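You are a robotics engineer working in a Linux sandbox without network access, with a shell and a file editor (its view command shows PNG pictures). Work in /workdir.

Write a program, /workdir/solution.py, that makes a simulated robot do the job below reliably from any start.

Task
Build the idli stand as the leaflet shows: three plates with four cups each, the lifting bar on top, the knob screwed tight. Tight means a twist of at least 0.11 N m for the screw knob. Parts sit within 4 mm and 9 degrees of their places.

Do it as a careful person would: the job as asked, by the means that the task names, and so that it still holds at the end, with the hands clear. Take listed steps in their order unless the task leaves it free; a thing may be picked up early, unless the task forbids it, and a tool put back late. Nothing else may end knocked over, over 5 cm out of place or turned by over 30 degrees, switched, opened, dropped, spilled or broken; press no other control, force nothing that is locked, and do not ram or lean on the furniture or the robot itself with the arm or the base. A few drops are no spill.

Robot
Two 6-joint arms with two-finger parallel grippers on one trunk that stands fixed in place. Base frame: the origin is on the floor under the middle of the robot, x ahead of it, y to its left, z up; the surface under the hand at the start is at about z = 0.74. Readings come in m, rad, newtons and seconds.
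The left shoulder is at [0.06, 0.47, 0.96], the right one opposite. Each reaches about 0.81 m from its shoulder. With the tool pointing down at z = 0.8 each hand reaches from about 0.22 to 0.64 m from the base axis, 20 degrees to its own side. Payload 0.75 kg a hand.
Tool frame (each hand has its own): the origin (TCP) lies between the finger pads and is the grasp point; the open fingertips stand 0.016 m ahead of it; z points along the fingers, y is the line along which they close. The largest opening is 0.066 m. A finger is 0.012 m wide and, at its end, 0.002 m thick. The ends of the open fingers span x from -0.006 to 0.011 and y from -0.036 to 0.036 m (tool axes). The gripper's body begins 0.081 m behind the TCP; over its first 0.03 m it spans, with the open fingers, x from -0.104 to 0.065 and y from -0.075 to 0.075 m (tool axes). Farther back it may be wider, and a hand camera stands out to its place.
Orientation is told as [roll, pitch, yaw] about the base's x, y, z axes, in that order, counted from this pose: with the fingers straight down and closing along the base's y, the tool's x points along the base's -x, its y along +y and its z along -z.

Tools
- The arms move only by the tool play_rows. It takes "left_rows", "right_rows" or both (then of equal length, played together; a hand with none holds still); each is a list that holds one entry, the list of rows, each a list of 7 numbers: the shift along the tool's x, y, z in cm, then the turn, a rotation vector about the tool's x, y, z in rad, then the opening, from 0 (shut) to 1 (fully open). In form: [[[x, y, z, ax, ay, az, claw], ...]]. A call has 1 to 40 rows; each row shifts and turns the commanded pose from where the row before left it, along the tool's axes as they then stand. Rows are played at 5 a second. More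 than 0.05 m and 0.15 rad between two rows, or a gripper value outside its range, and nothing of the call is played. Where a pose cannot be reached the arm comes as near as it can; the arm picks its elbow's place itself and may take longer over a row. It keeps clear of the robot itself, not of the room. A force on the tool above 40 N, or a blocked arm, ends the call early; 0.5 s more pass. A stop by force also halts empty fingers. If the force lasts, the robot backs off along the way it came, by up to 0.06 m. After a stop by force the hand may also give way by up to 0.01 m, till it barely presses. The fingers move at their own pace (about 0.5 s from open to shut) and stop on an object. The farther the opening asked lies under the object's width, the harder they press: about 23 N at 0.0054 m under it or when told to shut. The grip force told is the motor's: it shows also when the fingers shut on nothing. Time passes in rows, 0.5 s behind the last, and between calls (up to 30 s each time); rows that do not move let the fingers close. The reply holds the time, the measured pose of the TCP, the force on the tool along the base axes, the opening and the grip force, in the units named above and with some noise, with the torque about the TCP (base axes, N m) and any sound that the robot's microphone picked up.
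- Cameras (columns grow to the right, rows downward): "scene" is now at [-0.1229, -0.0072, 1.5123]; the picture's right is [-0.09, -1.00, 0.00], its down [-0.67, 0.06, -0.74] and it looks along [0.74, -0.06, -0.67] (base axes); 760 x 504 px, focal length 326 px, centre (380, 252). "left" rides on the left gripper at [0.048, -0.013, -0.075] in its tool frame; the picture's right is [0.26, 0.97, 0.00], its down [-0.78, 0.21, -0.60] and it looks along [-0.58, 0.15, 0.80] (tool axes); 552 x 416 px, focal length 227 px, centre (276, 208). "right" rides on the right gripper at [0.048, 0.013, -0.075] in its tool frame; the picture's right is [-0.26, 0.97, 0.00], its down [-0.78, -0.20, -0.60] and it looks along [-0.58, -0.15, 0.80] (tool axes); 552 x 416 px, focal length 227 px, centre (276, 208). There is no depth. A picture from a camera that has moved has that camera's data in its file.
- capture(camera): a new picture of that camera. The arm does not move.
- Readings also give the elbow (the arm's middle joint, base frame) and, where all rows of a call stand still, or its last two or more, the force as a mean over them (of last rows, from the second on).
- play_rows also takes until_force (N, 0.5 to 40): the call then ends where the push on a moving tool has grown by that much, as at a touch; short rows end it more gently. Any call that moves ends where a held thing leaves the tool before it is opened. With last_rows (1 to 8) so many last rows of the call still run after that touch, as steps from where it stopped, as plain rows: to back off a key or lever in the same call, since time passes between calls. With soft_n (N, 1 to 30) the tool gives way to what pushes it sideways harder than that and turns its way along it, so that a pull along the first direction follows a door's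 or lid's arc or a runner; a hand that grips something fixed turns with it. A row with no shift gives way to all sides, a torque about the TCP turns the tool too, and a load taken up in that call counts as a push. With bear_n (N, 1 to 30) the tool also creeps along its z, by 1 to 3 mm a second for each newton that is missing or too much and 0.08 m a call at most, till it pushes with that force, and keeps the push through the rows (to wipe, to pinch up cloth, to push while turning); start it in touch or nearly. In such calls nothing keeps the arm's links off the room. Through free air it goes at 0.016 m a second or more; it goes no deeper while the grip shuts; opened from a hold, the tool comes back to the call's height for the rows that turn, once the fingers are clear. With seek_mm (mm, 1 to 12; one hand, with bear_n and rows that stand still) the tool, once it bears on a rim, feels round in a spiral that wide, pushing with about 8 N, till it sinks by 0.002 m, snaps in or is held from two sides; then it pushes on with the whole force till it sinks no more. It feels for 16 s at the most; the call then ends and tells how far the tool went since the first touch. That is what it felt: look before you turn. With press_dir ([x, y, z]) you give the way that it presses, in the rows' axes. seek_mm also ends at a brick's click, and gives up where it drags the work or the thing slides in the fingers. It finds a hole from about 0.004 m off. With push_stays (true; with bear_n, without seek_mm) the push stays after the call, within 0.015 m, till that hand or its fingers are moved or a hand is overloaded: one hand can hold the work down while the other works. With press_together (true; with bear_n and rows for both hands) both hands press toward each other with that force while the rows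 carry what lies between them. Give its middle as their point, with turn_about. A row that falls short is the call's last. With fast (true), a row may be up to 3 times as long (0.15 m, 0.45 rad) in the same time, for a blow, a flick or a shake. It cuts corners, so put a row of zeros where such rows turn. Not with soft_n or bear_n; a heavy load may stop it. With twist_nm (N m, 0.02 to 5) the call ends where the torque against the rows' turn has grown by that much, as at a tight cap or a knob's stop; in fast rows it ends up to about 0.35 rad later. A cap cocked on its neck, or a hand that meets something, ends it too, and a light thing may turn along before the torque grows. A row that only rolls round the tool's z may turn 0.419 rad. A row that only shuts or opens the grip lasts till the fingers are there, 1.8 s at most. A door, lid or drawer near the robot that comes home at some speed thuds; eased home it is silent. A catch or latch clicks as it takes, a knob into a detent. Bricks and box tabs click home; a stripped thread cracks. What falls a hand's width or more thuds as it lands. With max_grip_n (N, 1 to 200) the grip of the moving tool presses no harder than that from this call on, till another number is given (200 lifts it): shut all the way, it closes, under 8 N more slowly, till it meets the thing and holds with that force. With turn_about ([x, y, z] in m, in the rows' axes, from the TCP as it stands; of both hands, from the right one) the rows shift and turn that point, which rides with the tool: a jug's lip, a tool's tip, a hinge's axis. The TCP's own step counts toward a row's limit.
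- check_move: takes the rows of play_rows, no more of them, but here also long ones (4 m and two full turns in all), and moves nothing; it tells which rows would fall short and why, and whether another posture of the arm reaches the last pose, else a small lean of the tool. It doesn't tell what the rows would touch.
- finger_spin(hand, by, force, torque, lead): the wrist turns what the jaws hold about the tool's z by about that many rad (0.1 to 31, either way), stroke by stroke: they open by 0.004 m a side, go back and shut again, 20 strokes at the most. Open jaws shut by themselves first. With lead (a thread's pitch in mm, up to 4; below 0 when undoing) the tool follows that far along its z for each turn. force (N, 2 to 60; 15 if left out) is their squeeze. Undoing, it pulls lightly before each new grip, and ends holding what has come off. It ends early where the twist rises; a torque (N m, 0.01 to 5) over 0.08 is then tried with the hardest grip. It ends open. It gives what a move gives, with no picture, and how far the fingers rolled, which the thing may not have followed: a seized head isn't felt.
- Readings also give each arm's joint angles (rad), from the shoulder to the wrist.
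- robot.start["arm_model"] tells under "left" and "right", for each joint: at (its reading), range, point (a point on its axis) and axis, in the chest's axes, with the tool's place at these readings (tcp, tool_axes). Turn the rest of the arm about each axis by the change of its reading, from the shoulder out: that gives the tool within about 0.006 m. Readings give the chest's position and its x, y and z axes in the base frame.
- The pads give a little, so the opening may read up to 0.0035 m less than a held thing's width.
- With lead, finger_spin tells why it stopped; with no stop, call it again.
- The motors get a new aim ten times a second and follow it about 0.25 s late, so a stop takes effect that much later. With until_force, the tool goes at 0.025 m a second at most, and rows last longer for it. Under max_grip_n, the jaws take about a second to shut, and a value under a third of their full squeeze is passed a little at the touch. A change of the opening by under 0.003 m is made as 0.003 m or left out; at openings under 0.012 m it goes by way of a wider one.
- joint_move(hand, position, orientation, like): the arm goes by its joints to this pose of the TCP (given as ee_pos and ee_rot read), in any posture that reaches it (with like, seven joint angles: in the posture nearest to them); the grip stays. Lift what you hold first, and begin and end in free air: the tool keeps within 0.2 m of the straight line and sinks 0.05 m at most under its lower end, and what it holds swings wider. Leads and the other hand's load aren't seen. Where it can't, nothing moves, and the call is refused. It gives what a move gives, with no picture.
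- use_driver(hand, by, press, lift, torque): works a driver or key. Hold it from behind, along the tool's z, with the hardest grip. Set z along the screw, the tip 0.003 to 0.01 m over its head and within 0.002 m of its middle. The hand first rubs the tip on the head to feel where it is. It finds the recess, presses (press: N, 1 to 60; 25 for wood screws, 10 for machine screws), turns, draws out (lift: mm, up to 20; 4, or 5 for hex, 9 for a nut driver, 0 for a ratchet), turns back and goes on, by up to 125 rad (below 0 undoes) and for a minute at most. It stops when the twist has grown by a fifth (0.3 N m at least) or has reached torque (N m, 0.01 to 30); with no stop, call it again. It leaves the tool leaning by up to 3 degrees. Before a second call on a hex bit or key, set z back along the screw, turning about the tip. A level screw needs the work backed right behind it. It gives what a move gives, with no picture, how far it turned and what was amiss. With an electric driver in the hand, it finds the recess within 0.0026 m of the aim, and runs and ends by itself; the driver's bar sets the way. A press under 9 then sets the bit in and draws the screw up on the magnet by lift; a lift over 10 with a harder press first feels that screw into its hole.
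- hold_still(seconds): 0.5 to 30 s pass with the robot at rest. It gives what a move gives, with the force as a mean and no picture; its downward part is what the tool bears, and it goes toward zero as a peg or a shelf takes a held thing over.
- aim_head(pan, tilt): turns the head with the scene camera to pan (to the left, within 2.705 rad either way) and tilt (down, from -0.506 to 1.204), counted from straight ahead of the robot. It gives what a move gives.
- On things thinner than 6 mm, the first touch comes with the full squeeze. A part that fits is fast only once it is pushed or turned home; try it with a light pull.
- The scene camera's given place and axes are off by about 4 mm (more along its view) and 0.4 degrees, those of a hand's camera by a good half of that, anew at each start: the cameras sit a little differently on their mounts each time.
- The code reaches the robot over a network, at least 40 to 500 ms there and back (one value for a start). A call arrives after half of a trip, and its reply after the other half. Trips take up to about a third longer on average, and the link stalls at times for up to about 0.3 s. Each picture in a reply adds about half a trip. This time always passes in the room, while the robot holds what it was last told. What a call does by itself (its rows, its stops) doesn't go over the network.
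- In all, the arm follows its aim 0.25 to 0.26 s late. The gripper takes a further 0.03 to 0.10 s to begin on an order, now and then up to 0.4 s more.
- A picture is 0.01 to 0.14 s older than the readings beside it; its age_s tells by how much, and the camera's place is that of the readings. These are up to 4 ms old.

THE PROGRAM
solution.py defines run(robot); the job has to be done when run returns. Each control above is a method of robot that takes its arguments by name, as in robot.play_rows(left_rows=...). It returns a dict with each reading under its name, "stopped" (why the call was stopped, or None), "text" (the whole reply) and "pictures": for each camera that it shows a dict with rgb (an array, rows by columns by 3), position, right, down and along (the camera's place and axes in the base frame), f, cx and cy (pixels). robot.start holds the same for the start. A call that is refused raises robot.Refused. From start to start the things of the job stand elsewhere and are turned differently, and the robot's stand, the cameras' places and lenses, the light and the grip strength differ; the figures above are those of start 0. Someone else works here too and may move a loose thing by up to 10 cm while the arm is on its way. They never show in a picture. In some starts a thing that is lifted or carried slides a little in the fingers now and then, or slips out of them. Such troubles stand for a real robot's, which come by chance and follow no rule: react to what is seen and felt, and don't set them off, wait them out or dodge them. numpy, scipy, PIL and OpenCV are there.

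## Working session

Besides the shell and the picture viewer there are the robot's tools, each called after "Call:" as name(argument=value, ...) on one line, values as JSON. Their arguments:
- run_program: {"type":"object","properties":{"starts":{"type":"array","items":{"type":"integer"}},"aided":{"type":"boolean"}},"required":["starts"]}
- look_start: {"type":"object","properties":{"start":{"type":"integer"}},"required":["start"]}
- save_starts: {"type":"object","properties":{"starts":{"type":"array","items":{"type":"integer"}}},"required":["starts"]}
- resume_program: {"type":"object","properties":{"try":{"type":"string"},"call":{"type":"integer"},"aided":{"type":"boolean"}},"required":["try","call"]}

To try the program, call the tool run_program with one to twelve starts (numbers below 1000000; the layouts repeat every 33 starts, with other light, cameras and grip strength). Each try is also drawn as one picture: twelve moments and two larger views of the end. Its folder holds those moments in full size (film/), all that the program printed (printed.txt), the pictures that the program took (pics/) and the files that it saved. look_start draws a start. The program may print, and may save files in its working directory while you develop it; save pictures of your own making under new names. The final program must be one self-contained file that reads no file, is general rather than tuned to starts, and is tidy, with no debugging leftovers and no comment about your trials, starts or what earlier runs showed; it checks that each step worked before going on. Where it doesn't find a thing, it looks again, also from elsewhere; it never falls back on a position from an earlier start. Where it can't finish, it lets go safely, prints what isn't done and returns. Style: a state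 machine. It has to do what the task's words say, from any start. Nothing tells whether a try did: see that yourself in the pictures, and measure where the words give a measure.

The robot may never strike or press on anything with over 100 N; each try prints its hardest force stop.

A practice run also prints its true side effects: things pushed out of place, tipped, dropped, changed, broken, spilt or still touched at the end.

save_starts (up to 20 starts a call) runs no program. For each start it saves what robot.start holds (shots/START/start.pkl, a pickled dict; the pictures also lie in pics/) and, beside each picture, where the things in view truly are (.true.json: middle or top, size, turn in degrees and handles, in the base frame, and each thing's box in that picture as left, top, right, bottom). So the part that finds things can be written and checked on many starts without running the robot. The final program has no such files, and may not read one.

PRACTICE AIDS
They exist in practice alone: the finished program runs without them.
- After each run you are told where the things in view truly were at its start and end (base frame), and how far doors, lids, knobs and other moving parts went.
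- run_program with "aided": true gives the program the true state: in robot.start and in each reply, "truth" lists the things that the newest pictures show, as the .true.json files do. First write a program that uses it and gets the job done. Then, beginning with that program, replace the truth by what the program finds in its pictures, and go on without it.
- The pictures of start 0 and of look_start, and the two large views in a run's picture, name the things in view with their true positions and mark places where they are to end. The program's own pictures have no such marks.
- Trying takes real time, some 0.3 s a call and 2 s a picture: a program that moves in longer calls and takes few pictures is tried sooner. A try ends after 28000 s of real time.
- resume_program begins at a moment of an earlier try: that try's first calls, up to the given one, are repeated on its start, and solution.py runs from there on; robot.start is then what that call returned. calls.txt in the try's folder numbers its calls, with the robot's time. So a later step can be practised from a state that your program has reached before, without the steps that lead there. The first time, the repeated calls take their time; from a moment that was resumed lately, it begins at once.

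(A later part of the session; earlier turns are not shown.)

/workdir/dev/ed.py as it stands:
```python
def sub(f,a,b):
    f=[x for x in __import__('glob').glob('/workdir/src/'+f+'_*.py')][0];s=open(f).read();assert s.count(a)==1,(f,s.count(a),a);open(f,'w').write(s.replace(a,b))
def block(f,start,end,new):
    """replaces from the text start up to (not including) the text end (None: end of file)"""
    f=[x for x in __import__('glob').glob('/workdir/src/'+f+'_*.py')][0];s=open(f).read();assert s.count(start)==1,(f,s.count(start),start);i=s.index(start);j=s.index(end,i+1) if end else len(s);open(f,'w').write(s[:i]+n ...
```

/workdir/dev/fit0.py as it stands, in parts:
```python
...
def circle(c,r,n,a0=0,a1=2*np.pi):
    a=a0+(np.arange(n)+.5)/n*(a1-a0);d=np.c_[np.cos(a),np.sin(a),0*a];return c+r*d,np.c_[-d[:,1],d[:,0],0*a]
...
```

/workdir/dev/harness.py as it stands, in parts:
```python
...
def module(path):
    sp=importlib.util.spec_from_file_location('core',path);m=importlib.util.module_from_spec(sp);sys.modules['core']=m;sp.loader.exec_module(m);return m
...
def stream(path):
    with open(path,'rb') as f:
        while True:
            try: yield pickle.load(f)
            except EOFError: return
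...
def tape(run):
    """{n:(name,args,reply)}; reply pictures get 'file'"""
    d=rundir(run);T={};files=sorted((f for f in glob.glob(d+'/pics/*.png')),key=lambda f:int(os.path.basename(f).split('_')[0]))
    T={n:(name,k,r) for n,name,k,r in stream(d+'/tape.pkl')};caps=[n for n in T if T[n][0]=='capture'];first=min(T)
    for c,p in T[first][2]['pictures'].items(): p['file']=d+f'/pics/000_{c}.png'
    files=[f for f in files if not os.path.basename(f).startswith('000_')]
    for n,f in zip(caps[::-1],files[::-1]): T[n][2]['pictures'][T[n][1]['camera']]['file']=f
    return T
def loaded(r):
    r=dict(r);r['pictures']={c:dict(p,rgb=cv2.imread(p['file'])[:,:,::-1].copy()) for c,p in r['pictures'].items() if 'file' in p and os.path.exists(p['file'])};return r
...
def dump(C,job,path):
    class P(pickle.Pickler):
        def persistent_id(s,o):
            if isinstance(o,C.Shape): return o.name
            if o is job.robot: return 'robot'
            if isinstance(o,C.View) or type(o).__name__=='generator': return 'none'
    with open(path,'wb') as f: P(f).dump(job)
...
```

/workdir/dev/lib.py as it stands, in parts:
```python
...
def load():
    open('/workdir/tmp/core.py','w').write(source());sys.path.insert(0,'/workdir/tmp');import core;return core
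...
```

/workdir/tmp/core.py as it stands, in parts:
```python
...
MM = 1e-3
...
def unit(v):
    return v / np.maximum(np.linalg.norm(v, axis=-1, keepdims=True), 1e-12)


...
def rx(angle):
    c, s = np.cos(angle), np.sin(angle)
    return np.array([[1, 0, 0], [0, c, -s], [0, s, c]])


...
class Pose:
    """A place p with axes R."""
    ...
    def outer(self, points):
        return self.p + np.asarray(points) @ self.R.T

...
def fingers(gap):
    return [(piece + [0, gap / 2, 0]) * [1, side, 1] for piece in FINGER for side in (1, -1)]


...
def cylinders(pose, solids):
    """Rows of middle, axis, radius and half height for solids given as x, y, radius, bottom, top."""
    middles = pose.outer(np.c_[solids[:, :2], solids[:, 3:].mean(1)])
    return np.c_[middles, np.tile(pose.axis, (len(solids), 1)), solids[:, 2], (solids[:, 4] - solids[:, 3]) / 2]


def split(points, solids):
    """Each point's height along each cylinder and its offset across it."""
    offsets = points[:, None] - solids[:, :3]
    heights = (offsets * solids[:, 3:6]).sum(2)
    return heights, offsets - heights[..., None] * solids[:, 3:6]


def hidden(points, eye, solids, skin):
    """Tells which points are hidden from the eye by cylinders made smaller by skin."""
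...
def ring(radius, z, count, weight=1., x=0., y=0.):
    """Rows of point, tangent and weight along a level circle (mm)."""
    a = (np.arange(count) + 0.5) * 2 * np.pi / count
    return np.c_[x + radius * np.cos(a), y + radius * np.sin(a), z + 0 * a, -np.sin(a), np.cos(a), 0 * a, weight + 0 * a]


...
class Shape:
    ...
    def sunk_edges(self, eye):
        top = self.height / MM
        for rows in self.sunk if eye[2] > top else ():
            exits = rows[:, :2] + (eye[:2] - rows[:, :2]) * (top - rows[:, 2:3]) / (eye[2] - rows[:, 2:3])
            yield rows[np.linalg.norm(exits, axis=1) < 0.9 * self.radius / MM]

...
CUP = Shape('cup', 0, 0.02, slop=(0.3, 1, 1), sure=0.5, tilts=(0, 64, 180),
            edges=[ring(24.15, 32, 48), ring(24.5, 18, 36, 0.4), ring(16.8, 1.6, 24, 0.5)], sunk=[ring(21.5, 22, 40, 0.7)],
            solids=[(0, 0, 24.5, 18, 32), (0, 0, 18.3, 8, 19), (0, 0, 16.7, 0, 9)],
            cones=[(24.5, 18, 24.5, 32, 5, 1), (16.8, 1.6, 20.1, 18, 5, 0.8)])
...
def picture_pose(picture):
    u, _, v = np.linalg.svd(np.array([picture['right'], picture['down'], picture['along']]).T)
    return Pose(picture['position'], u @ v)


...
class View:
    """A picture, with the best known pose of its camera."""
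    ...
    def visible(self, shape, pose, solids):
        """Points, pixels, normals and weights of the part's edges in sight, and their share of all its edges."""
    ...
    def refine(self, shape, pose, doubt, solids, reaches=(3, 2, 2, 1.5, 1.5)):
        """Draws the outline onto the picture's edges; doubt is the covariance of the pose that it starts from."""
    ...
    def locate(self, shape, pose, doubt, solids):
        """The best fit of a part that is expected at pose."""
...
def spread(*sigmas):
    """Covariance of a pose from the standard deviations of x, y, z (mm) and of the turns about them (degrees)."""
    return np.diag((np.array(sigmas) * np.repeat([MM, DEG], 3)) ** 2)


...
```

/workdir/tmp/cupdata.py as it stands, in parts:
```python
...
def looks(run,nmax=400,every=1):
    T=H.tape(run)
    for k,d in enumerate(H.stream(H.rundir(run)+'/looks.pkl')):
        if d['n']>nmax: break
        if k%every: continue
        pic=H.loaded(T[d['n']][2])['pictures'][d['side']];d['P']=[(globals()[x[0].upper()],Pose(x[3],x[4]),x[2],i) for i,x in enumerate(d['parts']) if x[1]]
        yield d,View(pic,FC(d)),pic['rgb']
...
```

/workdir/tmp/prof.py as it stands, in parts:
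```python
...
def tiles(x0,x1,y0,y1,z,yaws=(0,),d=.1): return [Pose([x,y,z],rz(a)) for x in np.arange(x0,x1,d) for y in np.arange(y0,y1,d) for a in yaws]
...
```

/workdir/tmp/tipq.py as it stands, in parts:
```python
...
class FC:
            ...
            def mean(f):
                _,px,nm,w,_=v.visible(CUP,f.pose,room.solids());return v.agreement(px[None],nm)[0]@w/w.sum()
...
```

```bash
cd /workdir && cat src/g_plan.py; cat tmp/camtrack.py; cat runs/038_start221/pics/366_right.json | head -40; ls dev
```

```text
# ---------------------------------------------------------------- choosing grips and places

class Grip:
    """How a kind of part is held.

    Its axis, at a height, comes to a point between the pads (tool axes, all in mm).  The tool's headings, leans
    and rolls count from the part's own axes.  Odd holds (lean, roll, and how much lower on the part)
    serve only to bring a part to a better place.
    """

    def __init__(self, height, pad, width, wide, narrow, force, headings, leans, odd=()):
        self.width, self.wide, self.narrow, self.force = width * MM, wide * MM, narrow * MM, force
        self.point, self.pad, self.close = height * MM * UP, np.array(pad) * MM, self.width + 0.01
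        self.holds = [(self.hold(heading, lean), 0.12 * rank) for heading in headings for rank, lean in enumerate(leans)]
        self.odd_holds = [(self.hold(0, lean, roll) + -lower * MM * UP, 1 + abs(roll) / 6) for lean, roll, lower in odd]

    def hold(self, heading, lean, roll=0):
        """The tool's pose in the part's axes."""
        R = rx(roll * DEG) @ tool_axes(heading * DEG, lean * DEG)
        return Pose(self.point - R @ self.pad, R)


OVER = [(sign * lean, 0, 4.5 * (lean > 100)) for lean in (65, 80, 95, 110, 123, 129, 135, 142, 160) for sign in (1, -1)]
ROLLED = [(lean, sign * roll, 0) for roll in range(6, 40, 6) for sign in (1, -1) for lean in (20, 35, 0, -20)]
GRIPS = {STAND: Grip(65, (3, 0, 2), 10, 56, 56, 30, (0,), (57, 62)),
         PLATE: Grip(38, (3, 0, 7), 22, 56, 46, 30, range(0, 90, 10), (55, 50)),
         CUP: Grip(26.5, (3, 0, 12.5), 49, 66, 59, 18, (0,), (40, 32, 48, 24, 55, 15, -30, -20, -40, 5, -8, -48, 52), OVER),
         BAR: Grip(8.5, (3, 0, 12.5), 23.4, 50, 40, 20, (0, -8, 8), (35, 25, 45, 15, 52, 0, -20, -35), ROLLED),
         KNOB: Grip(17, (0, 0, 10), 32, 58, 48, 18, (0,), (30, 20, 40, 10, 50, 0, -15, -30, -45), OVER)}
EDGEWISE = Grip(6.5, (3, 0, 13.5), 13, 36, 20, 20, (), (), [(lean, roll, 0) for lean in (0, 20, -20, 35) for roll in (90, -90)])
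SEAT_LIMITS = {PLATE: (3.5, 3.5, 4, 20), CUP: (3.5, 2.8, 7, 1), BAR: (3.5, 4, 12, 20), KNOB: (7, 11, 28, 1)}
TIP, SHOULDER = 202 * MM, 183 * MM
NO_WAY = -np.inf


def grip_for(part):
    """The grip for a part as it lies now: a bar on its side is taken by its faces."""
    return EDGEWISE if part.shape is BAR and part.pose().tilt > 60 * DEG else GRIPS[part.shape]


def twins(shape, pose):
    """The poses in which a part looks the same as in this one."""
    return [Pose(pose.p, pose.R @ rz(angle)) for angle in np.arange(0, 6.2, shape.period or 15 * DEG)]


def backed(tool):
    """The pose from which the fingers come to a grip, and to which they leave it."""
    return tool + (0.018 * UP - 0.05 * tool.axis)


def strain(q):
    """How awkward a posture is: near the straight arm, near the straight wrist, or much twisted."""
    return 2.5 * max(0.8 - q[2], 0) + 3 * max(0.55 - q[4], 0) + 0.12 * (q[3] ** 2 + 0.5 * q[5] ** 2)


def merit(arm, tool, gap, rise, solids, least):
    """How well the open fingers get to and from this pose, and how well they rise from it."""
    raised = [tool + height * UP for height in np.linspace(0.007, rise, 2 + int(rise / 0.05))]
    postures = []
    for pose in (tool, *raised, tool + (backed(tool).p - tool.p) / 2, backed(tool)):
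        postures.append(arm.posture(pose, 0.04))
        if postures[-1] is None or np.abs(postures[-1] - postures[0]).max() > 1.3:
            return NO_WAY
    rooms = []
    for q in postures:
        rooms.append(arm.room_at(q, solids, gap))
        if rooms[-1] < least:
            return NO_WAY
    return min(*rooms[1:], 9 * MM) / (4 * MM) + min(rooms[0], 0) / MM - max(map(strain, postures))


class Seat:
    """A place on the stand, or in the plate of another seat, and the part that sits there."""

    def __init__(self, room, shape, step, place, under=None):
        self.room, self.shape, self.step, self.under, self.part = room, shape, step, under, None
        self.local = Pose(MM * np.array(place))
        self.rise = 0.045 if under else TIP + 0.012 - self.local.p[2]

    def carrier(self):
        return self.under.part if self.under else self.room.stand

    def pose(self):
        return self.carrier().pose() @ self.local

    def goals(self):
        """The poses, in the carrier's axes, in which a part sits right."""
        return twins(STAND if self.shape is BAR else self.shape, self.local)

    def miss(self, part):
        """How far (m) aside, how far in height, and by what tilt a part is from sitting here."""
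        pose = self.pose().inverse() @ part.pose()
        return np.linalg.norm(pose.p[:2]), pose.p[2], pose.tilt

    def suits(self, part):
        askew = abs(wrap(part.pose().yaw - self.pose().yaw, np.pi / 2)) if self.shape.period else 0
        return (np.abs([*self.miss(part), askew]) < SEAT_LIMITS[self.shape] * np.array([MM, MM, DEG, DEG])).all()

    def fill(self, part):
        """Notes that the part sits here.  One on the post is known to be in line with it."""
        self.part, part.joined, self.room.stand.joined = part, True, True
        if self.under:
            part.reset(self.pose(), SNUG, self.carrier())
        else:
            place = self.pose().p if self.shape is not KNOB else np.r_[self.pose().p[:2], part.pose().p[2]]
            part.reset(Pose(place, rz(part.pose().yaw)), spread(0.3, 0.3, 0.6, 0.3, 0.3, 1), self.room.stand)

    def vacate(self):
        """Notes that the part does not sit here after all, and has to be looked for."""
        self.part.reset(self.part.pose(), LOOSE)
        self.part.known = self.part.joined = False
        self.part = None


def leaflet(room):
    """The seats in the leaflet's order."""
    seats = []
    for tier in range(3):
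        plate = Seat(room, PLATE, 2 + 2 * tier, (0, 0, 26 + 50 * tier))
        seats += [plate] + [Seat(room, CUP, 3 + 2 * tier, hole - 14.5 * UP, plate) for hole in HOLES]
    return seats + [Seat(room, BAR, 8, (0, 0, 176)), Seat(room, KNOB, 9, (0, 0, 194))]


@dataclass(eq=False)
class Plan:
    """Which arm takes which part with which hold and opening, and where to: onto a seat or to one of the goals."""

    arm: Arm
    part: Part
    grip: Grip
    hold: Pose
    tool: Pose
    opening: float
    goals: list
    seat: Seat
    worth: float
    goal: Pose = None
    tries: int = 0

    @property
    def release(self):
        """The opening with which the part is let go."""
        return min(self.opening, self.grip.narrow)


def lift_of(shape):
    return 0.07 if shape is PLATE else 0.055


def rated(arm, part, tools, gap, rise, least=1 * MM):
    """Worth, posture and number of those of the tool's poses that will do."""
    solids = arm.room.solids(part)
    worths = [merit(arm, tool, gap, rise, solids, least) for tool in tools]
    return [(worth, arm.posture(tools[k]), k) for k, worth in enumerate(worths) if worth > NO_WAY]


def swing(a, b):
    """The cost of going from one posture to another with a part in the hand."""
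    return 0.25 * np.abs(a - b)[3:].sum()


def shunned(part, tool):
    """The cost of a grip that is like those which have failed on this part."""
    return sum(2 * np.exp(-(np.linalg.norm((tool - failed)[3:]) / 0.4) ** 2) for failed in part.failed_grips)


def best_plan(arm, part, holds, opening, goals, rise, seat=None, least=1 * MM):
    """The best plan that brings a part to one of the goals, with at least some room for the fingers, or None."""
    best, grip = None, grip_for(part)
    for hold, cost in sorted(holds, key=lambda item: item[1]):
        if best and best.worth > 3.6 - cost:
            break
        tools = [twin @ hold for twin in twins(part.shape, part.pose())]
        picks = rated(arm, part, tools, opening, lift_of(part.shape), least)
        places = rated(arm, part, [goal @ hold for goal in goals], min(opening, grip.narrow), rise) if picks else []
        for (first, a, k), (second, b, _) in product(picks, places):
            worth = first + second - cost - swing(a, b) - shunned(part, tools[k])
            if not best or worth > best.worth:
                best = Plan(arm, part, grip, hold, tools[k], opening, goals, seat, worth)
    return best


def slide_plan(arm, stand, spot, plates):
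    """The best plan that draws the stand straight to a spot by its post's flats, above the plates, or None."""
    best, grip, solids = None, GRIPS[STAND], arm.room.solids(stand)
    holds = [(hold + max(0.05 * plates - 0.015, 0) * UP, cost) for hold, cost in grip.holds]
    for (hold, cost), askew in product(holds, (0, 12, -12, 22, -22)):
        tools = [twin @ Pose(R=rz(askew * DEG)) @ hold for twin in twins(STAND, stand.pose())]
        ends = [twin @ Pose(R=rz(turned * DEG)) @ hold for twin in twins(STAND, spot) for turned in (0, 7, -7)]
        for (first, a, k), (second, b, end) in product(rated(arm, stand, tools, grip.wide, 0.008),
                                                       rated(arm, stand, ends, grip.narrow, 0.008)):
            worth = first + second - cost - swing(a, b) - abs(askew) / 12 - 0.4 * (end % 3 > 0)
            legs = (not best or worth > best.worth) and arm.trace([ends[end]], a)
            if legs and min(arm.room_at(q, solids, grip.width) for q in legs[0]) > 0.006:
                best = Plan(arm, stand, grip, hold, tools[k], grip.wide, [ends[end]], None, worth)
    return best


def can_screw(arm, place, spare):
    """Tells whether the arm's tool gets upright over the knob of a stand at this place, with some way to spare."""
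    heading = bearing(place - arm.chain.shoulder)
    return arm.posture(Pose(place + spare * toward(heading) + 0.226 * UP, tool_axes(heading, 0))) is not None


def work_spots(room, arm):
    """Poses for the stand between the mats, best first, from which the arm reaches all over it."""
    def room_on(way):
        return np.minimum(clearance(way + 0.01 * UP, solids) - 0.075, [-room.inside_mat(p) - 0.07 for p in way])

    start, solids, shoulder, spots = room.stand.pose().p, room.solids(*room.built()), arm.chain.shoulder, []
    for x, y in product(np.arange(max(room.front - 0.01, 0.3), 0.5, 0.005), np.arange(-0.2, 0.1, 0.005)):
        spot = np.array([x, y, TABLE])
        reach, inset = np.linalg.norm((spot - shoulder)[:2]), x - room.front
        if 0.45 < reach < 0.56 and can_screw(arm, spot, 0.011):
            rooms = room_on(np.linspace(start, spot, 8))
            if rooms[-1] > 0.004 and rooms.min() > min(rooms[0] - 0.001, 0.002):
                worth = (min(rooms[-1], 0.03) + min(rooms.min(), 0.01) + min(2 * inset - 0.032, 0.4 * inset, 0.024)
                         + 0.3 * min(x, 0.35) - 1.2 * max(reach - 0.535, 0.48 - reach, 0))
                spots.append((worth, Pose(spot, rz(bearing(spot - shoulder)))))
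    return [pose for _, pose in sorted(spots, key=lambda item: -item[0])]


def free_spots(room, part, shoulder, reach):
    """Flat places clear of all other things, nearest to a distance from a shoulder first."""
    solids, radius = room.solids(part), part.shape.radius
    spots = [room.surface(np.array([x, y])) for x in np.arange(room.front + radius, 0.62, 0.025) for y in np.arange(-0.42, 0.42, 0.025)]
    spots = [spot for spot in spots if not -radius - 0.005 < room.inside_mat(spot) < min(radius + 0.005, 0.04)
             and clearance(spot[None] + 0.012 * UP, solids)[0] > max(radius + 0.015, 0.055)
             and np.linalg.norm(spot - room.stand.pose().p) > max(radius + 0.1, 0.155)]
    return sorted(spots, key=lambda spot: abs(np.linalg.norm((spot - shoulder)[:2]) - reach) + 0.2 * np.linalg.norm(spot - part.pose().p))


def laid(part, spots, R=np.eye(3)):
    """Poses in which a part rests at one of the spots, with these axes turned any way about the upright."""
    flips = (0,) if part.shape.period or R[2, 2] > 0.99 else (0, np.pi)
    return [part.shape.resting(spot, rz(k * np.pi / 6) @ R @ rz(flip)) for spot in spots for k in range(12) for flip in flips]


def aside_plan(arms, part, least):
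    """A plan that lays a part down well within the first arm's reach, as nearly upright as can be done, or None.

    A round part that is upside down is let go on its side, from where it rolls onto its flank.  A bar that lies
    on its side is let go half turned back, from where it falls flat.
    """
    grip, spots = grip_for(part), free_spots(arms[0].room, part, arms[0].chain.shoulder, 0.42)
    spots = [spot for spot in spots if part.pose().tilt > 8 * DEG or np.linalg.norm(spot - part.pose().p) > 0.04][:12:4]
    tipped = [part.pose().R] if part.shape.period else [ry(tilt * DEG) for tilt in (part.shape.tilts[1], 80)]
    attitudes = [rx(45 * DEG)] if grip is EDGEWISE else [np.eye(3), *tipped]
    for R, arm, opening, spot in product(attitudes, arms, (grip.wide, grip.close), spots):
        goals = laid(part, [spot], R)
        plan = best_plan(arm, part, grip.holds + grip.odd_holds, opening, goals, lift_of(part.shape), least=least)
        if plan:
            return plan
    return None
import sys,glob,json,os,numpy as np
d='/workdir/runs/'+sys.argv[1];a,b=int(sys.argv[2]),int(sys.argv[3])
fs=sorted(glob.glob(d+'/pics/*.json'),key=lambda f:int(os.path.basename(f).split('_')[0]))
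calls=[l.split() for l in open(d+'/calls.txt')];caps=[c for c in calls if c[3]=='capture']
fs=[f for f in fs if not os.path.basename(f).startswith('000') and 'true' not in f]
for c,f in zip(caps,fs):
    if a<=int(c[0])<=b:
        j=json.load(open(f));p=np.array(j['position']);al=np.array(j['along']);print(c[0],c[1],os.path.basename(f)[:-5],p.round(2),(p+al*(.76-p[2])/al[2]).round(2)[:2],end=' | ')
{"position": [0.4134, -0.4682, 0.8926], "right": [-0.9967, -0.0254, 0.077], "down": [0.0546, 0.4913, 0.8693], "along": [-0.06, 0.8706, -0.4883], "f": 227.2, "cx": 276.0, "cy": 208.0, "age_s": 0.047}__pycache__
build.py
ed.py
ex.py
fit0.py
harness.py
kin.py
lib.py
mont.py
moves.py
plot.py
rec.py
show.py
stub.py
trouble.sh
zoom.py
```

```bash
cd /workdir && cat dev/harness.py 2>/dev/null | head -150; cat dev/stub.py
```

```text
"""dev harness: logs, tape (without rgb), job snapshots. solution.py stub: from harness import make; run=make(core_module, resume_state)"""
import pickle,time,sys,os,io,glob,traceback,importlib.util,numpy as np,cv2
np.set_printoptions(precision=3,suppress=True,linewidth=200)
def module(path):
    sp=importlib.util.spec_from_file_location('core',path);m=importlib.util.module_from_spec(sp);sys.modules['core']=m;sp.loader.exec_module(m);return m
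def strip(r):
    if isinstance(r,str): return r
    r=dict(r);r['pictures']={c:{k:v for k,v in p.items() if k!='rgb'} for c,p in r.get('pictures',{}).items()};return r
LIMIT=dict(calls=950,secs=4200,troubles=16)
class Rec:
    def __init__(s,robot,n=0): s.n0=n;s.t0=time.time();s._r=robot;s.Refused=robot.Refused;s.start=robot.start;s.n=n;s.clock=0;s.truth=robot.start.get('truth');s.f=open('tape.pkl','wb');pickle.dump((n,'start',{},strip(robot.start)),s.f);s.last=robot.start
    def __getattr__(s,name):
        def call(**k):
            s.n+=1
            if s.n-s.n0>LIMIT['calls'] or time.time()-s.t0>LIMIT['secs']: raise End('watchdog')
            try: r=getattr(s._r,name)(**k)
            except s.Refused as e: pickle.dump((s.n,name,k,str(e)),s.f);s.f.flush();raise
            pickle.dump((s.n,name,k,strip(r)),s.f);s.f.flush();s.truth=r.get('truth') or s.truth;s.clock=r.get('clock',s.clock)
            if name!='capture': s.last=r
            return r
        return call
def stream(path):
    with open(path,'rb') as f:
        while True:
            try: yield pickle.load(f)
            except EOFError: return
def rundir(run): return sorted(glob.glob(f'/workdir/runs/{run}*'),key=len)[0] if not run.startswith('/') else run
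def tape(run):
    """{n:(name,args,reply)}; reply pictures get 'file'"""
    d=rundir(run);T={};files=sorted((f for f in glob.glob(d+'/pics/*.png')),key=lambda f:int(os.path.basename(f).split('_')[0]))
    T={n:(name,k,r) for n,name,k,r in stream(d+'/tape.pkl')};caps=[n for n in T if T[n][0]=='capture'];first=min(T)
    for c,p in T[first][2]['pictures'].items(): p['file']=d+f'/pics/000_{c}.png'
    files=[f for f in files if not os.path.basename(f).startswith('000_')]
    for n,f in zip(caps[::-1],files[::-1]): T[n][2]['pictures'][T[n][1]['camera']]['file']=f
    return T
def loaded(r):
    r=dict(r);r['pictures']={c:dict(p,rgb=cv2.imread(p['file'])[:,:,::-1].copy()) for c,p in r['pictures'].items() if 'file' in p and os.path.exists(p['file'])};return r
class End(BaseException): pass
class Play:
    class Refused(Exception): pass
    def __init__(s,run,n=None,stop=10**9): s.T=tape(run);s.n=min(s.T) if n is None else n;s.start=loaded(s.T[min(s.T)][2]);s.truth=s.start.get('truth');s.clock=0;s.stop=stop;s.last=s.start
    def __getattr__(s,name):
        def call(**k):
            s.n+=1
            if s.n not in s.T or s.T[s.n][0]!=name or s.n>s.stop: raise End(f'{s.n} wanted {name}')
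            r=s.T[s.n][2]
            if isinstance(r,str): raise s.Refused(r)
            s.truth=r.get('truth') or s.truth;s.clock=r.get('clock',s.clock)
            if name!='capture': s.last=r
            return loaded(r)
        return call
def dump(C,job,path):
    class P(pickle.Pickler):
        def persistent_id(s,o):
            if isinstance(o,C.Shape): return o.name
            if o is job.robot: return 'robot'
            if isinstance(o,C.View) or type(o).__name__=='generator': return 'none'
    with open(path,'wb') as f: P(f).dump(job)
def restore(C,robot,path):
    class U(pickle.Unpickler):
        def persistent_load(s,i): return robot if i=='robot' else None if i=='none' else getattr(C,i.upper())
    return U(open(path,'rb')).load()
STATES='begin survey examine search choose fetch slide carry thread lower set_down verify tighten inspect recover finish find_stand square_up stroke pull_tight lay_down let_go pass_shoulder size_up ease_off'.split()
def instrument(C,robot,out,save=True):
    def log(*a): print(f'{robot.n:4d} {robot.clock:6.0f}',*a,file=out,flush=True)
    C.log=log;looks=open('looks.pkl','wb') if save else None
    def pid(job,p): return p.shape.name[0].upper()+str(job.room.parts.index(p))
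    def wrap(name):
        old=getattr(C.Job,name)
        def f(s):
            if save and name in('choose','tighten','carry'): dump(C,s,f'state_{robot.n}.pkl')
            t=time.process_time()
            try: r=old(s)
            except Exception as e: log(name,'RAISED',repr(e));raise
            a=s.arm;extra=''
            if name=='choose' and getattr(r,'__name__','')=='fetch':
                p=s.plan;extra=f'{pid(s,p.part)} at {p.part.pose().p} tilt {p.part.pose().tilt/C.DEG:.0f} {p.arm.side} lean {np.degrees(np.arccos(-p.hold.R[2,2])):.0f} worth {p.worth:.1f} seat {s.seats.index(p.seat) if p.seat else None}'
            if name=='verify': d,h,an=s.plan.seat.miss(s.plan.part);extra=f'miss {d*1e3:.1f} {h*1e3:.1f}mm {an/C.DEG:.1f}deg'
            if name in('stroke','pull_tight','inspect'): extra=f'knob z {s.room.knob.local.p[2]*1e3:.1f} stand {s.stand.pose().p} {s.stand.pose().yaw/C.DEG:.1f} tight {s.tight}'
            if name in('fetch','carry','thread','slide'): extra=f'gap {a.gap*1e3:.1f} F {a.force}'
            if name=='slide': extra+=f' stand {s.stand.pose().p} {s.stand.pose().yaw/C.DEG:.1f}'
            log(name,'->',getattr(r,'__name__',None),f'cpu {time.process_time()-t:.1f}',extra);return r
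        f.__name__=name;setattr(C.Job,name,f)
    for n in STATES:
        if hasattr(C.Job,n): wrap(n)
    oldloc=C.View.locate;Q={}
    def locate(v,shape,pose,*a,**k): r=oldloc(v,shape,pose,*a,**k);Q['fit']=(r,pose);return r
    C.View.locate=locate;oldcheck=C.Room.check
    def check(room,view,part,*a,**k):
        Q.pop('fit',None);r=oldcheck(room,view,part,*a,**k)
        if 'fit' in Q: f,p0=Q['fit'];Q.setdefault('all',[]).append((part,r,f.quality,f.share,np.linalg.norm(f.pose.p-p0.p)))
        return r
    C.Room.check=check;oldlook=C.Job.look
    def look(s,*a,**k):
        Q['all']=[];r=oldlook(s,*a,**k)
        log('   look',s.arm.side[0],' '.join(f"{pid(s,p) if ok else pid(s,p).lower()+'?'}:{q*100:.0f}"+(f'/{d*1e3:.1f}' if d>.0012 else '') for p,ok,q,sh,d in Q['all']))
        if save: pickle.dump(dict(n=robot.n,side=s.arm.side,cam=(s.view.pose.p,s.view.pose.R),tool=(s.arm.pose().p,s.arm.pose().R),gap=s.arm.gap,parts=[(p.shape.name,p.known,p in r,p.pose().p,p.pose().R) for p in s.room.parts],truth=robot.truth),looks);looks.flush()
        return r
    C.Job.look=look;oldplay=C.Arm.play
    def play(a,legs,step,free,*x,**k):
        r=oldplay(a,legs,step,free,*x,**k);m=a.pose()-a.wrist.pose(legs[-1][-1]);log('      move',a.side[0],step,'miss',np.round(m[:3]*1e3,1),np.round(m[3:]/C.DEG,1),'F',a.force);return r
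    C.Arm.play=play;oldroll=C.Arm.roll
    def roll(a,angle,step,**k):
        r=oldroll(a,angle,step,**k)
        if a.opening==0: log('      roll',f'{angle:.2f} q5 {a.wrist.q[5]:.3f} T',a.torque,'F',a.force,'gap',a.gap,r and 'STOP')
        return r
    C.Arm.roll=roll
def make(path,resume=None,state='choose',patch=None):
    def run(robot):
        C=module(path);n=int(resume.split('_')[-1][:-4]) if resume else 0
        r=Rec(robot,n);instrument(C,r,open('log.txt','w'))
        if patch: exec(open(patch).read(),dict(C=C,robot=r,np=np))
        job=restore(C,r,resume) if resume else C.Job(r)
        if resume: C.Job.begin=getattr(C.Job,state)
        C.MOST_TROUBLES=job.troubles+LIMIT['troubles']
        try: job.run()
        except End as e: print('END',e)
        dump(C,job,'state_end.pkl');print('seated',sum(bool(s.part) for s in job.seats),'tight',job.tight,'troubles',job.troubles,'real',round(time.time()-r.t0),'cpu',round(time.process_time()))
    return run
def replay(run,n=None,state='choose',stop=10**9,path=None,out=sys.stdout,before=None):
    import lib
    if not path: lib.load()
    C=module(path or '/workdir/tmp/core.py');r=Play(run,n,stop);instrument(C,r,out,False)
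    job=restore(C,r,rundir(run)+f'/state_{n}.pkl') if n else C.Job(r)
    if n: C.Job.begin=getattr(C.Job,state)
    if before: before(C,job)
    try: job.run()
    except End as e: print('end',e)
    return C,job
"""python dev/stub.py [state_file [state [patch]]] : freezes src into tmp/v/core_N.py and writes the dev stub"""
import sys,glob,os;sys.path[:0]=['/workdir/dev'];import lib
lib.load();os.makedirs('/workdir/tmp/v',exist_ok=True);p=f"/workdir/tmp/v/core_{len(glob.glob('/workdir/tmp/v/core_*.py'))}.py";open(p,'w').write(lib.source())
a=[None if x=='-' else x for x in sys.argv[1:]]
if a and a[0]: a[0]=os.path.abspath(a[0])
open('/workdir/solution.py','w').write(f"import sys\nsys.path[:0]=['/workdir/dev']\nfrom harness import make\nrun=make({p!r},*{a!r})\n");print(p)
```

```bash
cd /workdir && cat dev/lib.py | head -40; cat > tmp/flip.py <<'EOF'
import sys,json,cv2,numpy as np;sys.path[:0]=['/workdir/dev'];import lib,harness
lib.load();C=harness.module('/workdir/tmp/core.py');np.set_printoptions(precision=3,suppress=True,linewidth=200)
class Cam:
    carrier=None
    def __init__(s,p): s.p=p
    def pose(s): return s.p
    def blinds(s): return []
def view(f):
    j=json.load(open(f[:-3]+'json'));j['rgb']=cv2.imread(f)[:,:,::-1].copy();return C.View(j,Cam(C.picture_pose(j))),j
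P='/workdir/runs/038_start221/pics/'
# pixel (in the montage's rotated tile, scale .62) of the middle of the wide ring
for name,(u,v),dist in [('343',(198,752-514),.16),('345',(505-342,702-514),.22),('347',(862-684,718-514),.15),('352',(1188-1026,702-514),.22),('354',(1533-1368,700-514),.22),('357',(180,975-771),.16),('361',(502-342,957-771),.22),('363',(849-684,960-771),.22),('366',(1202-1026,970-771),.17),('370',(1543-1368,940-771),.11),('372',(175,1195-1028),.11),('379',(516-342,1220-1028),.17)]:
    V,j=view(P+name+'_right.png');px=np.array([552-u/.62,416-v/.62]);ray=V.pose.R@np.r_[(px-V.centre)/V.focal,1];ray/=np.linalg.norm(ray);out=[];im=np.ascontiguousarray(j['rgb'][:,:,::-1]);tiles=[]
    for flip in (0,1):
        best=None
        for d in np.arange(.8,1.3,.05)*dist:
            R=C.rx(np.pi*flip);pose=C.Pose(V.pose.p+ray*d-R@[0,0,.025],R)
            f=V.locate(C.CUP,pose,C.spread(4,4,4,5,5,1),np.zeros((0,8)))
            if best is None or f.quality>best.quality: best=f
        out.append(f'{best.quality:.2f} ring {best.pose.outer(.025*C.UP)} tilt {best.pose.tilt/C.DEG:.0f}')
        pix=V.visible(C.CUP,best.pose,[])[1];c=px.astype(int);t=cv2.resize(cv2.copyMakeBorder(im,80,80,80,80,0)[c[1]:c[1]+160,c[0]:c[0]+160],None,fx=1.8,fy=1.8)
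        for p in pix: cv2.circle(t,tuple(np.int32((p-c+80+.5)*1.8)),1,(0,0,255),-1)
        tiles.append(t[::-1,::-1])
    print(name,'| up',out[0],'| down',out[1]);globals().setdefault('T',[]).append(np.vstack(tiles))
cv2.imwrite('/workdir/tmp/m2.png',np.vstack([np.hstack(T[:6]),np.hstack(T[6:])]))
EOF
python tmp/flip.py
```

```text
import glob,sys,types,pickle,numpy as np,cv2
np.set_printoptions(precision=3,suppress=True,linewidth=200)
def source(): return '\n'.join(open(f).read().rstrip('\n')+'\n' for f in sorted(glob.glob('/workdir/src/[a-z]_*.py'))).replace('\n\n\n\n','\n\n\n')
def load():
    open('/workdir/tmp/core.py','w').write(source());sys.path.insert(0,'/workdir/tmp');import core;return core
def overlay(view,items,sc=2,box=None,rgb=None,text=None):
    """items: list of pixel arrays"""
    im=np.clip(view.image[:,:,::-1] if rgb is None else rgb[:,:,::-1],0,255).astype(np.uint8);im=cv2.resize(im,None,fx=sc,fy=sc,interpolation=cv2.INTER_CUBIC)
    for uv,c in items:
        for p in uv:
            if abs(p).max()<3000: cv2.circle(im,tuple(int(round(x)) for x in (p+.5)*sc-.5),1 if sc>2 else 0,c,-1) if sc>2 else cv2.rectangle(im,tuple(int(round(x)) for x in (p+.5)*sc-1),tuple(int(round(x)) for x in (p+.5)*sc),c,-1)
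    if isinstance(box,str):
        uv=np.concatenate([i[0] for i in items]);box=[*np.clip(uv.min(0)-10,0,None),*(uv.max(0)+10)]
    if box is not None: b=[int(x*sc) for x in box];im=im[b[1]:b[3],b[0]:b[2]]
    if view.image.shape[0]==416: im=im[::-1,::-1]
    im=np.ascontiguousarray(im)
    if text: cv2.putText(im,text,(2,12),0,.42,(0,0,0),3);cv2.putText(im,text,(2,12),0,.42,(0,255,255),1)
    return im
def tile(ims,out,W=1700):
    rows=[[]];x=0
    for m in ims:
        if x+m.shape[1]>W and rows[-1]: rows.append([]);x=0
        rows[-1].append(m);x+=m.shape[1]
    W=max(sum(m.shape[1] for m in r) for r in rows);O=np.zeros((sum(max(m.shape[0] for m in r) for r in rows),W,3),np.uint8);y=0
    for r in rows:
        x=0
        for m in r: O[y:y+m.shape[0],x:x+m.shape[1]]=m;x+=m.shape[1]
        y+=max(m.shape[0] for m in r)
    cv2.imwrite(out,O)
343 | up 0.69 ring [ 0.401 -0.371  0.765] tilt 15 | down 0.71 ring [ 0.399 -0.372  0.77 ] tilt 173
345 | up 0.57 ring [ 0.401 -0.37   0.76 ] tilt 8 | down 0.63 ring [ 0.411 -0.37   0.743] tilt 172
347 | up 0.32 ring [ 0.395 -0.366  0.754] tilt 3 | down 0.53 ring [ 0.396 -0.365  0.754] tilt 175
352 | up 0.56 ring [ 0.42  -0.364  0.73 ] tilt 18 | down 0.60 ring [ 0.411 -0.37   0.747] tilt 171
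354 | up 0.57 ring [ 0.426 -0.321  0.715] tilt 3 | down 0.65 ring [ 0.411 -0.351  0.743] tilt 166
357 | up 0.32 ring [ 0.387 -0.369  0.769] tilt 10 | down 0.52 ring [ 0.393 -0.377  0.754] tilt 176
361 | up 0.62 ring [ 0.402 -0.37   0.761] tilt 2 | down 0.67 ring [ 0.401 -0.37   0.763] tilt 177
363 | up 0.59 ring [ 0.409 -0.366  0.759] tilt 19 | down 0.63 ring [ 0.406 -0.371  0.757] tilt 175
366 | up 0.57 ring [ 0.406 -0.367  0.764] tilt 13 | down 0.67 ring [ 0.408 -0.354  0.749] tilt 165
370 | up 0.38 ring [ 0.404 -0.365  0.807] tilt 9 | down 0.72 ring [ 0.405 -0.37   0.815] tilt 174
372 | up 0.36 ring [ 0.344 -0.053  0.922] tilt 5 | down 0.60 ring [ 0.346 -0.055  0.911] tilt 163
379 | up 0.55 ring [ 0.344 -0.05   0.876] tilt 14 | down 0.75 ring [ 0.348 -0.051  0.876] tilt 176
```

View /workdir/tmp/m2.png

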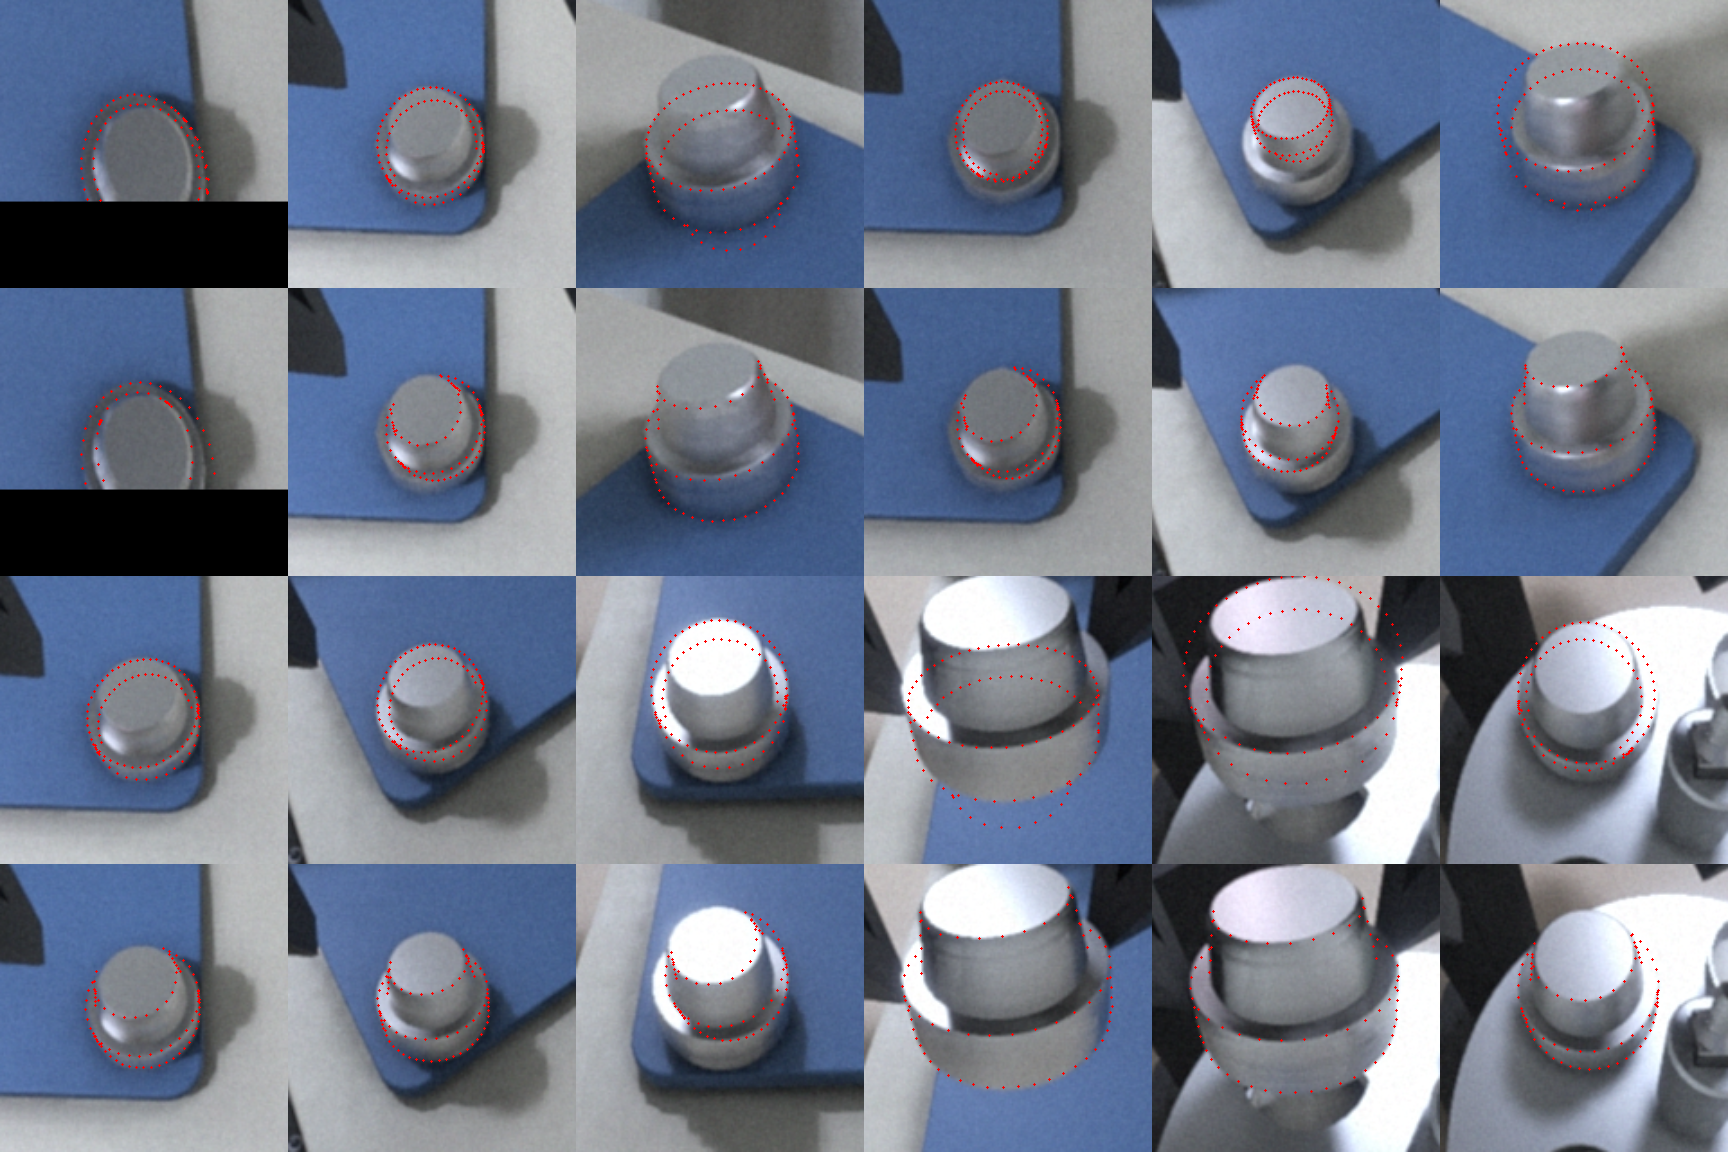

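```bash
cd /workdir && cp -r src tmp/src_038 && python - <<'EOF'
import sys;sys.path[:0]=['/workdir/dev']
from ed import sub
sub('b',"""    sunk: list = ()     # curves inside, seen through the open top
""","""    sunk: list = ()     # curves inside, seen through the open top
    sole: list = ()     # curves that are seen only from below
""")
sub('b',"""rows = np.concatenate([rows[~hidden(MM * rows[:, :3], local, solids, 0.4 * MM)], *self.sunk_edges(local / MM)])""",
"""rows = rows[~hidden(MM * rows[:, :3], local, solids, 0.4 * MM)]
        rows = np.concatenate([rows, *self.sunk_edges(local / MM), *(self.sole if local[2] < 0 else ())])""")
sub('b',"""            edges=[ring(24.15, 32, 48), ring(24.5, 18, 36, 0.4), ring(16.8, 1.6, 24, 0.5)], sunk=[ring(21.5, 22, 40, 0.7)],
""","""            edges=[ring(24.15, 32, 48), ring(24.5, 18, 36, 0.4), ring(16.8, 1.6, 24, 0.5)],
            sunk=[ring(21.5, 22, 40, 0.7)], sole=[ring(16.3, 0.5, 36)],
""")
EOF
cat > tmp/flip2.py <<'EOF'
exec(open('/workdir/tmp/flip.py').read().split('# pixel')[0])
L=[('345',(505-342,702-514),.22),('347',(862-684,718-514),.15),('354',(1533-1368,700-514),.22),('357',(180,975-771),.16),('361',(502-342,957-771),.22),('363',(849-684,960-771),.22),('366',(1202-1026,970-771),.17),('370',(1543-1368,940-771),.11),('372',(175,1195-1028),.11),('379',(516-342,1220-1028),.17)]
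S=[];N=np.zeros((0,8))
for name,(u,v),dist in L:
    V,j=view(P+name+'_right.png');px=np.array([552-u/.62,416-v/.62]);ray=V.pose.R@np.r_[(px-V.centre)/V.focal,1];ray/=np.linalg.norm(ray);R=C.rx(np.pi)
    f=max((V.locate(C.CUP,C.Pose(V.pose.p+ray*d-R@[0,0,.025],R),C.spread(4,4,4,5,5,1),N) for d in np.arange(.8,1.3,.05)*dist),key=lambda f:f.quality);S.append((V,f.pose))
for r in (15.5,16,16.4,16.8,17.2):
    for z in (0,.8,1.6):
        C.CUP.sole=[C.ring(r,z,36)];q=np.array([V.refine(C.CUP,p,C.spread(2,2,2,3,3,1),N).quality for V,p in S]);print(r,z,q.round(2),q.mean().round(3))
EOF
python tmp/flip2.py; ls runs/*/looks.pkl | wc -l; ls -d runs/03[0-7]* | sed 's/_start.*//' | uniq -c; grep -l "tilt 1[5-8][0-9]" runs/*/log.txt
```

```text
15.5 0 [0.59 0.54 0.69 0.54 0.62 0.72 0.67 0.77 0.62 0.72] 0.649
15.5 0.8 [0.56 0.53 0.69 0.54 0.63 0.73 0.65 0.76 0.61 0.73] 0.645
15.5 1.6 [0.58 0.52 0.7  0.53 0.64 0.73 0.63 0.53 0.48 0.73] 0.608
16 0 [0.59 0.53 0.71 0.54 0.62 0.73 0.71 0.77 0.63 0.74] 0.657
16 0.8 [0.59 0.55 0.72 0.54 0.64 0.75 0.71 0.74 0.63 0.76] 0.664
16 1.6 [0.61 0.5  0.71 0.53 0.65 0.74 0.72 0.73 0.55 0.78] 0.652
16.4 0 [0.58 0.54 0.72 0.54 0.62 0.73 0.72 0.74 0.62 0.75] 0.656
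16.4 0.8 [0.59 0.52 0.72 0.53 0.63 0.74 0.73 0.73 0.64 0.79] 0.664
16.4 1.6 [0.6  0.51 0.72 0.5  0.65 0.74 0.74 0.57 0.65 0.79] 0.648
16.8 0 [0.55 0.52 0.71 0.52 0.61 0.71 0.7  0.73 0.62 0.78] 0.645
16.8 0.8 [0.57 0.53 0.69 0.52 0.63 0.71 0.7  0.73 0.6  0.8 ] 0.648
16.8 1.6 [0.59 0.52 0.69 0.51 0.64 0.72 0.7  0.57 0.47 0.8 ] 0.621
17.2 0 [0.52 0.52 0.65 0.5  0.6  0.68 0.69 0.69 0.57 0.78] 0.62
17.2 0.8 [0.55 0.53 0.66 0.5  0.62 0.69 0.68 0.56 0.67 0.8 ] 0.626
17.2 1.6 [0.56 0.53 0.66 0.5  0.63 0.69 0.67 0.55 0.46 0.79] 0.604
104
      1 runs/030
      1 runs/031
      1 runs/032
     10 runs/033
     12 runs/034
      1 runs/035
      1 runs/036
     10 runs/037
runs/021_start11/log.txt
runs/022_start11/log.txt
runs/033_start70/log.txt
runs/033_start71/log.txt
runs/033_start74/log.txt
runs/033_start77/log.txt
runs/033_start78/log.txt
runs/037_start65/log.txt
```

```bash
cd /workdir && sed -i 's/sole=\[ring(16.3, 0.5, 36)\]/sole=[ring(16.2, 0.6, 36)]/' src/b_shapes.py && cat > tmp/flip3.py <<'EOF'
import sys,json,glob,pickle,cv2,time,numpy as np;sys.path[:0]=['/workdir/dev'];import lib,harness
cv2.setNumThreads(1)
C=harness.module('/workdir/tmp/core.py');np.set_printoptions(precision=3,suppress=True,linewidth=200)
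class Cam:
    carrier=True
    def __init__(s,p,tool,gap): s.p,s.tool,s.gap=p,tool,gap
    def pose(s): return s.p
    def blinds(s): return [s.tool.outer(x) for x in C.fingers(s.gap)]
out=[]
for d in sys.argv[2:]:
    T=harness.tape(d)
    for L in harness.stream(d+'/looks.pkl'):
        pic=harness.loaded(T[L['n']][2])['pictures'].get(L['side'])
        if not pic: continue
        cam,tool=C.Pose(*L['cam']),C.Pose(*L['tool']);parts=[(getattr(C,n.upper()),k,s,C.Pose(p,R)) for n,k,s,p,R in L['parts']]
        cups=sorted([(np.linalg.norm(p.outer(.016*C.UP)-(tool.p+.03*tool.axis)),i) for i,(sh,k,s,p) in enumerate(parts) if sh is C.CUP and s])
        if not cups or cups[0][0]>.16: continue
        V=C.View(pic,Cam(cam,tool,L['gap']));i=cups[0][1];pose=parts[i][3]
        solids=np.concatenate([np.zeros((0,8))]+[C.cylinders(p,sh.solids) for j,(sh,k,s,p) in enumerate(parts) if k and j!=i])
        f0=V.locate(C.CUP,pose,C.spread(1.5,1.5,1.5,2,2,1),solids);t=time.time()
        fs=[V.locate(C.CUP,pose@C.Pose(2*h*C.UP,C.rx(np.pi)),C.spread(3,3,4,4,4,1),solids) for h in (.016,.025)]
        ray=C.unit(cam.p-pose.outer(.02*C.UP));held=np.linalg.norm(pose.outer(.0265*C.UP)-tool.p)<.02 and L['gap']<.053
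        out.append(dict(run=d.split('/')[-1],n=L['n'],file=pic['file'],held=held,z=pose.p[2],tilt=pose.tilt/C.DEG,dist=np.linalg.norm(cam.p-pose.p),elev=np.degrees(np.arcsin(abs(ray@pose.axis))),share=f0.share,q=f0.quality,e=f0.evidence,qf=[f.quality for f in fs],ef=[f.evidence for f in fs],sf=[f.share for f in fs],t=time.time()-t))
pickle.dump(out,open(sys.argv[1],'wb'))
EOF
python -c "import sys;sys.path[:0]=['dev'];import lib;lib.load()"; export OMP_NUM_THREADS=1 OPENBLAS_NUM_THREADS=1
(timeout 560 python tmp/flip3.py tmp/fa.pkl /workdir/runs/037_* /workdir/runs/021_start11 > tmp/fa.txt 2>&1 &) ; time timeout 560 python tmp/flip3.py tmp/fb.pkl /workdir/runs/033_*; cat tmp/fa.txt
```

```text
real	1m3.430s
user	1m1.885s
sys	0m0.496s
```

```bash
cd /workdir && sleep 10; cat > tmp/flip4.py <<'EOF'
import pickle,numpy as np;np.set_printoptions(precision=2,suppress=True,linewidth=200)
D=pickle.load(open('tmp/fa.pkl','rb'))+pickle.load(open('tmp/fb.pkl','rb'))
for d in D: d['d']=max(q if s>.3 else 0 for q,s in zip(d['qf'],d['sf']))-d['q'];d['qm']=d['d']+d['q']
print(len(D),'time',np.mean([d['t'] for d in D]))
for name,S in [('held',[d for d in D if d['held']]),('loose',[d for d in D if not d['held'] and d['tilt']<30 and d['z']<.7515]),('seated',[d for d in D if not d['held'] and d['tilt']<30 and d['z']>=.7515]),('side',[d for d in D if not d['held'] and 30<d['tilt']<120]),('down',[d for d in D if d['tilt']>120])]:
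    print(name,len(S),'q',np.percentile([d['q'] for d in S],[1,10,50]),'diff',np.percentile([d['d'] for d in S],[0,10,50,90,99,100]))
    for d in sorted(S,key=lambda d:-d['d'])[:7]: print('   ',d['run'],d['n'],f"q {d['q']:.2f} flip",np.array(d['qf']),f"share {d['share']:.2f}",np.array(d['sf']),f"elev {d['elev']:.0f} dist {d['dist']:.2f} tilt {d['tilt']:.0f}")
EOF
python tmp/flip4.py
```

```text
Traceback (most recent call last):
  File "/workdir/tmp/flip4.py", line 2, in <module>
    D=pickle.load(open('tmp/fa.pkl','rb'))+pickle.load(open('tmp/fb.pkl','rb'))
                  ~~~~^^^^^^^^^^^^^^^^^^^
FileNotFoundError: [Errno 2] No such file or directory: 'tmp/fa.pkl'
```

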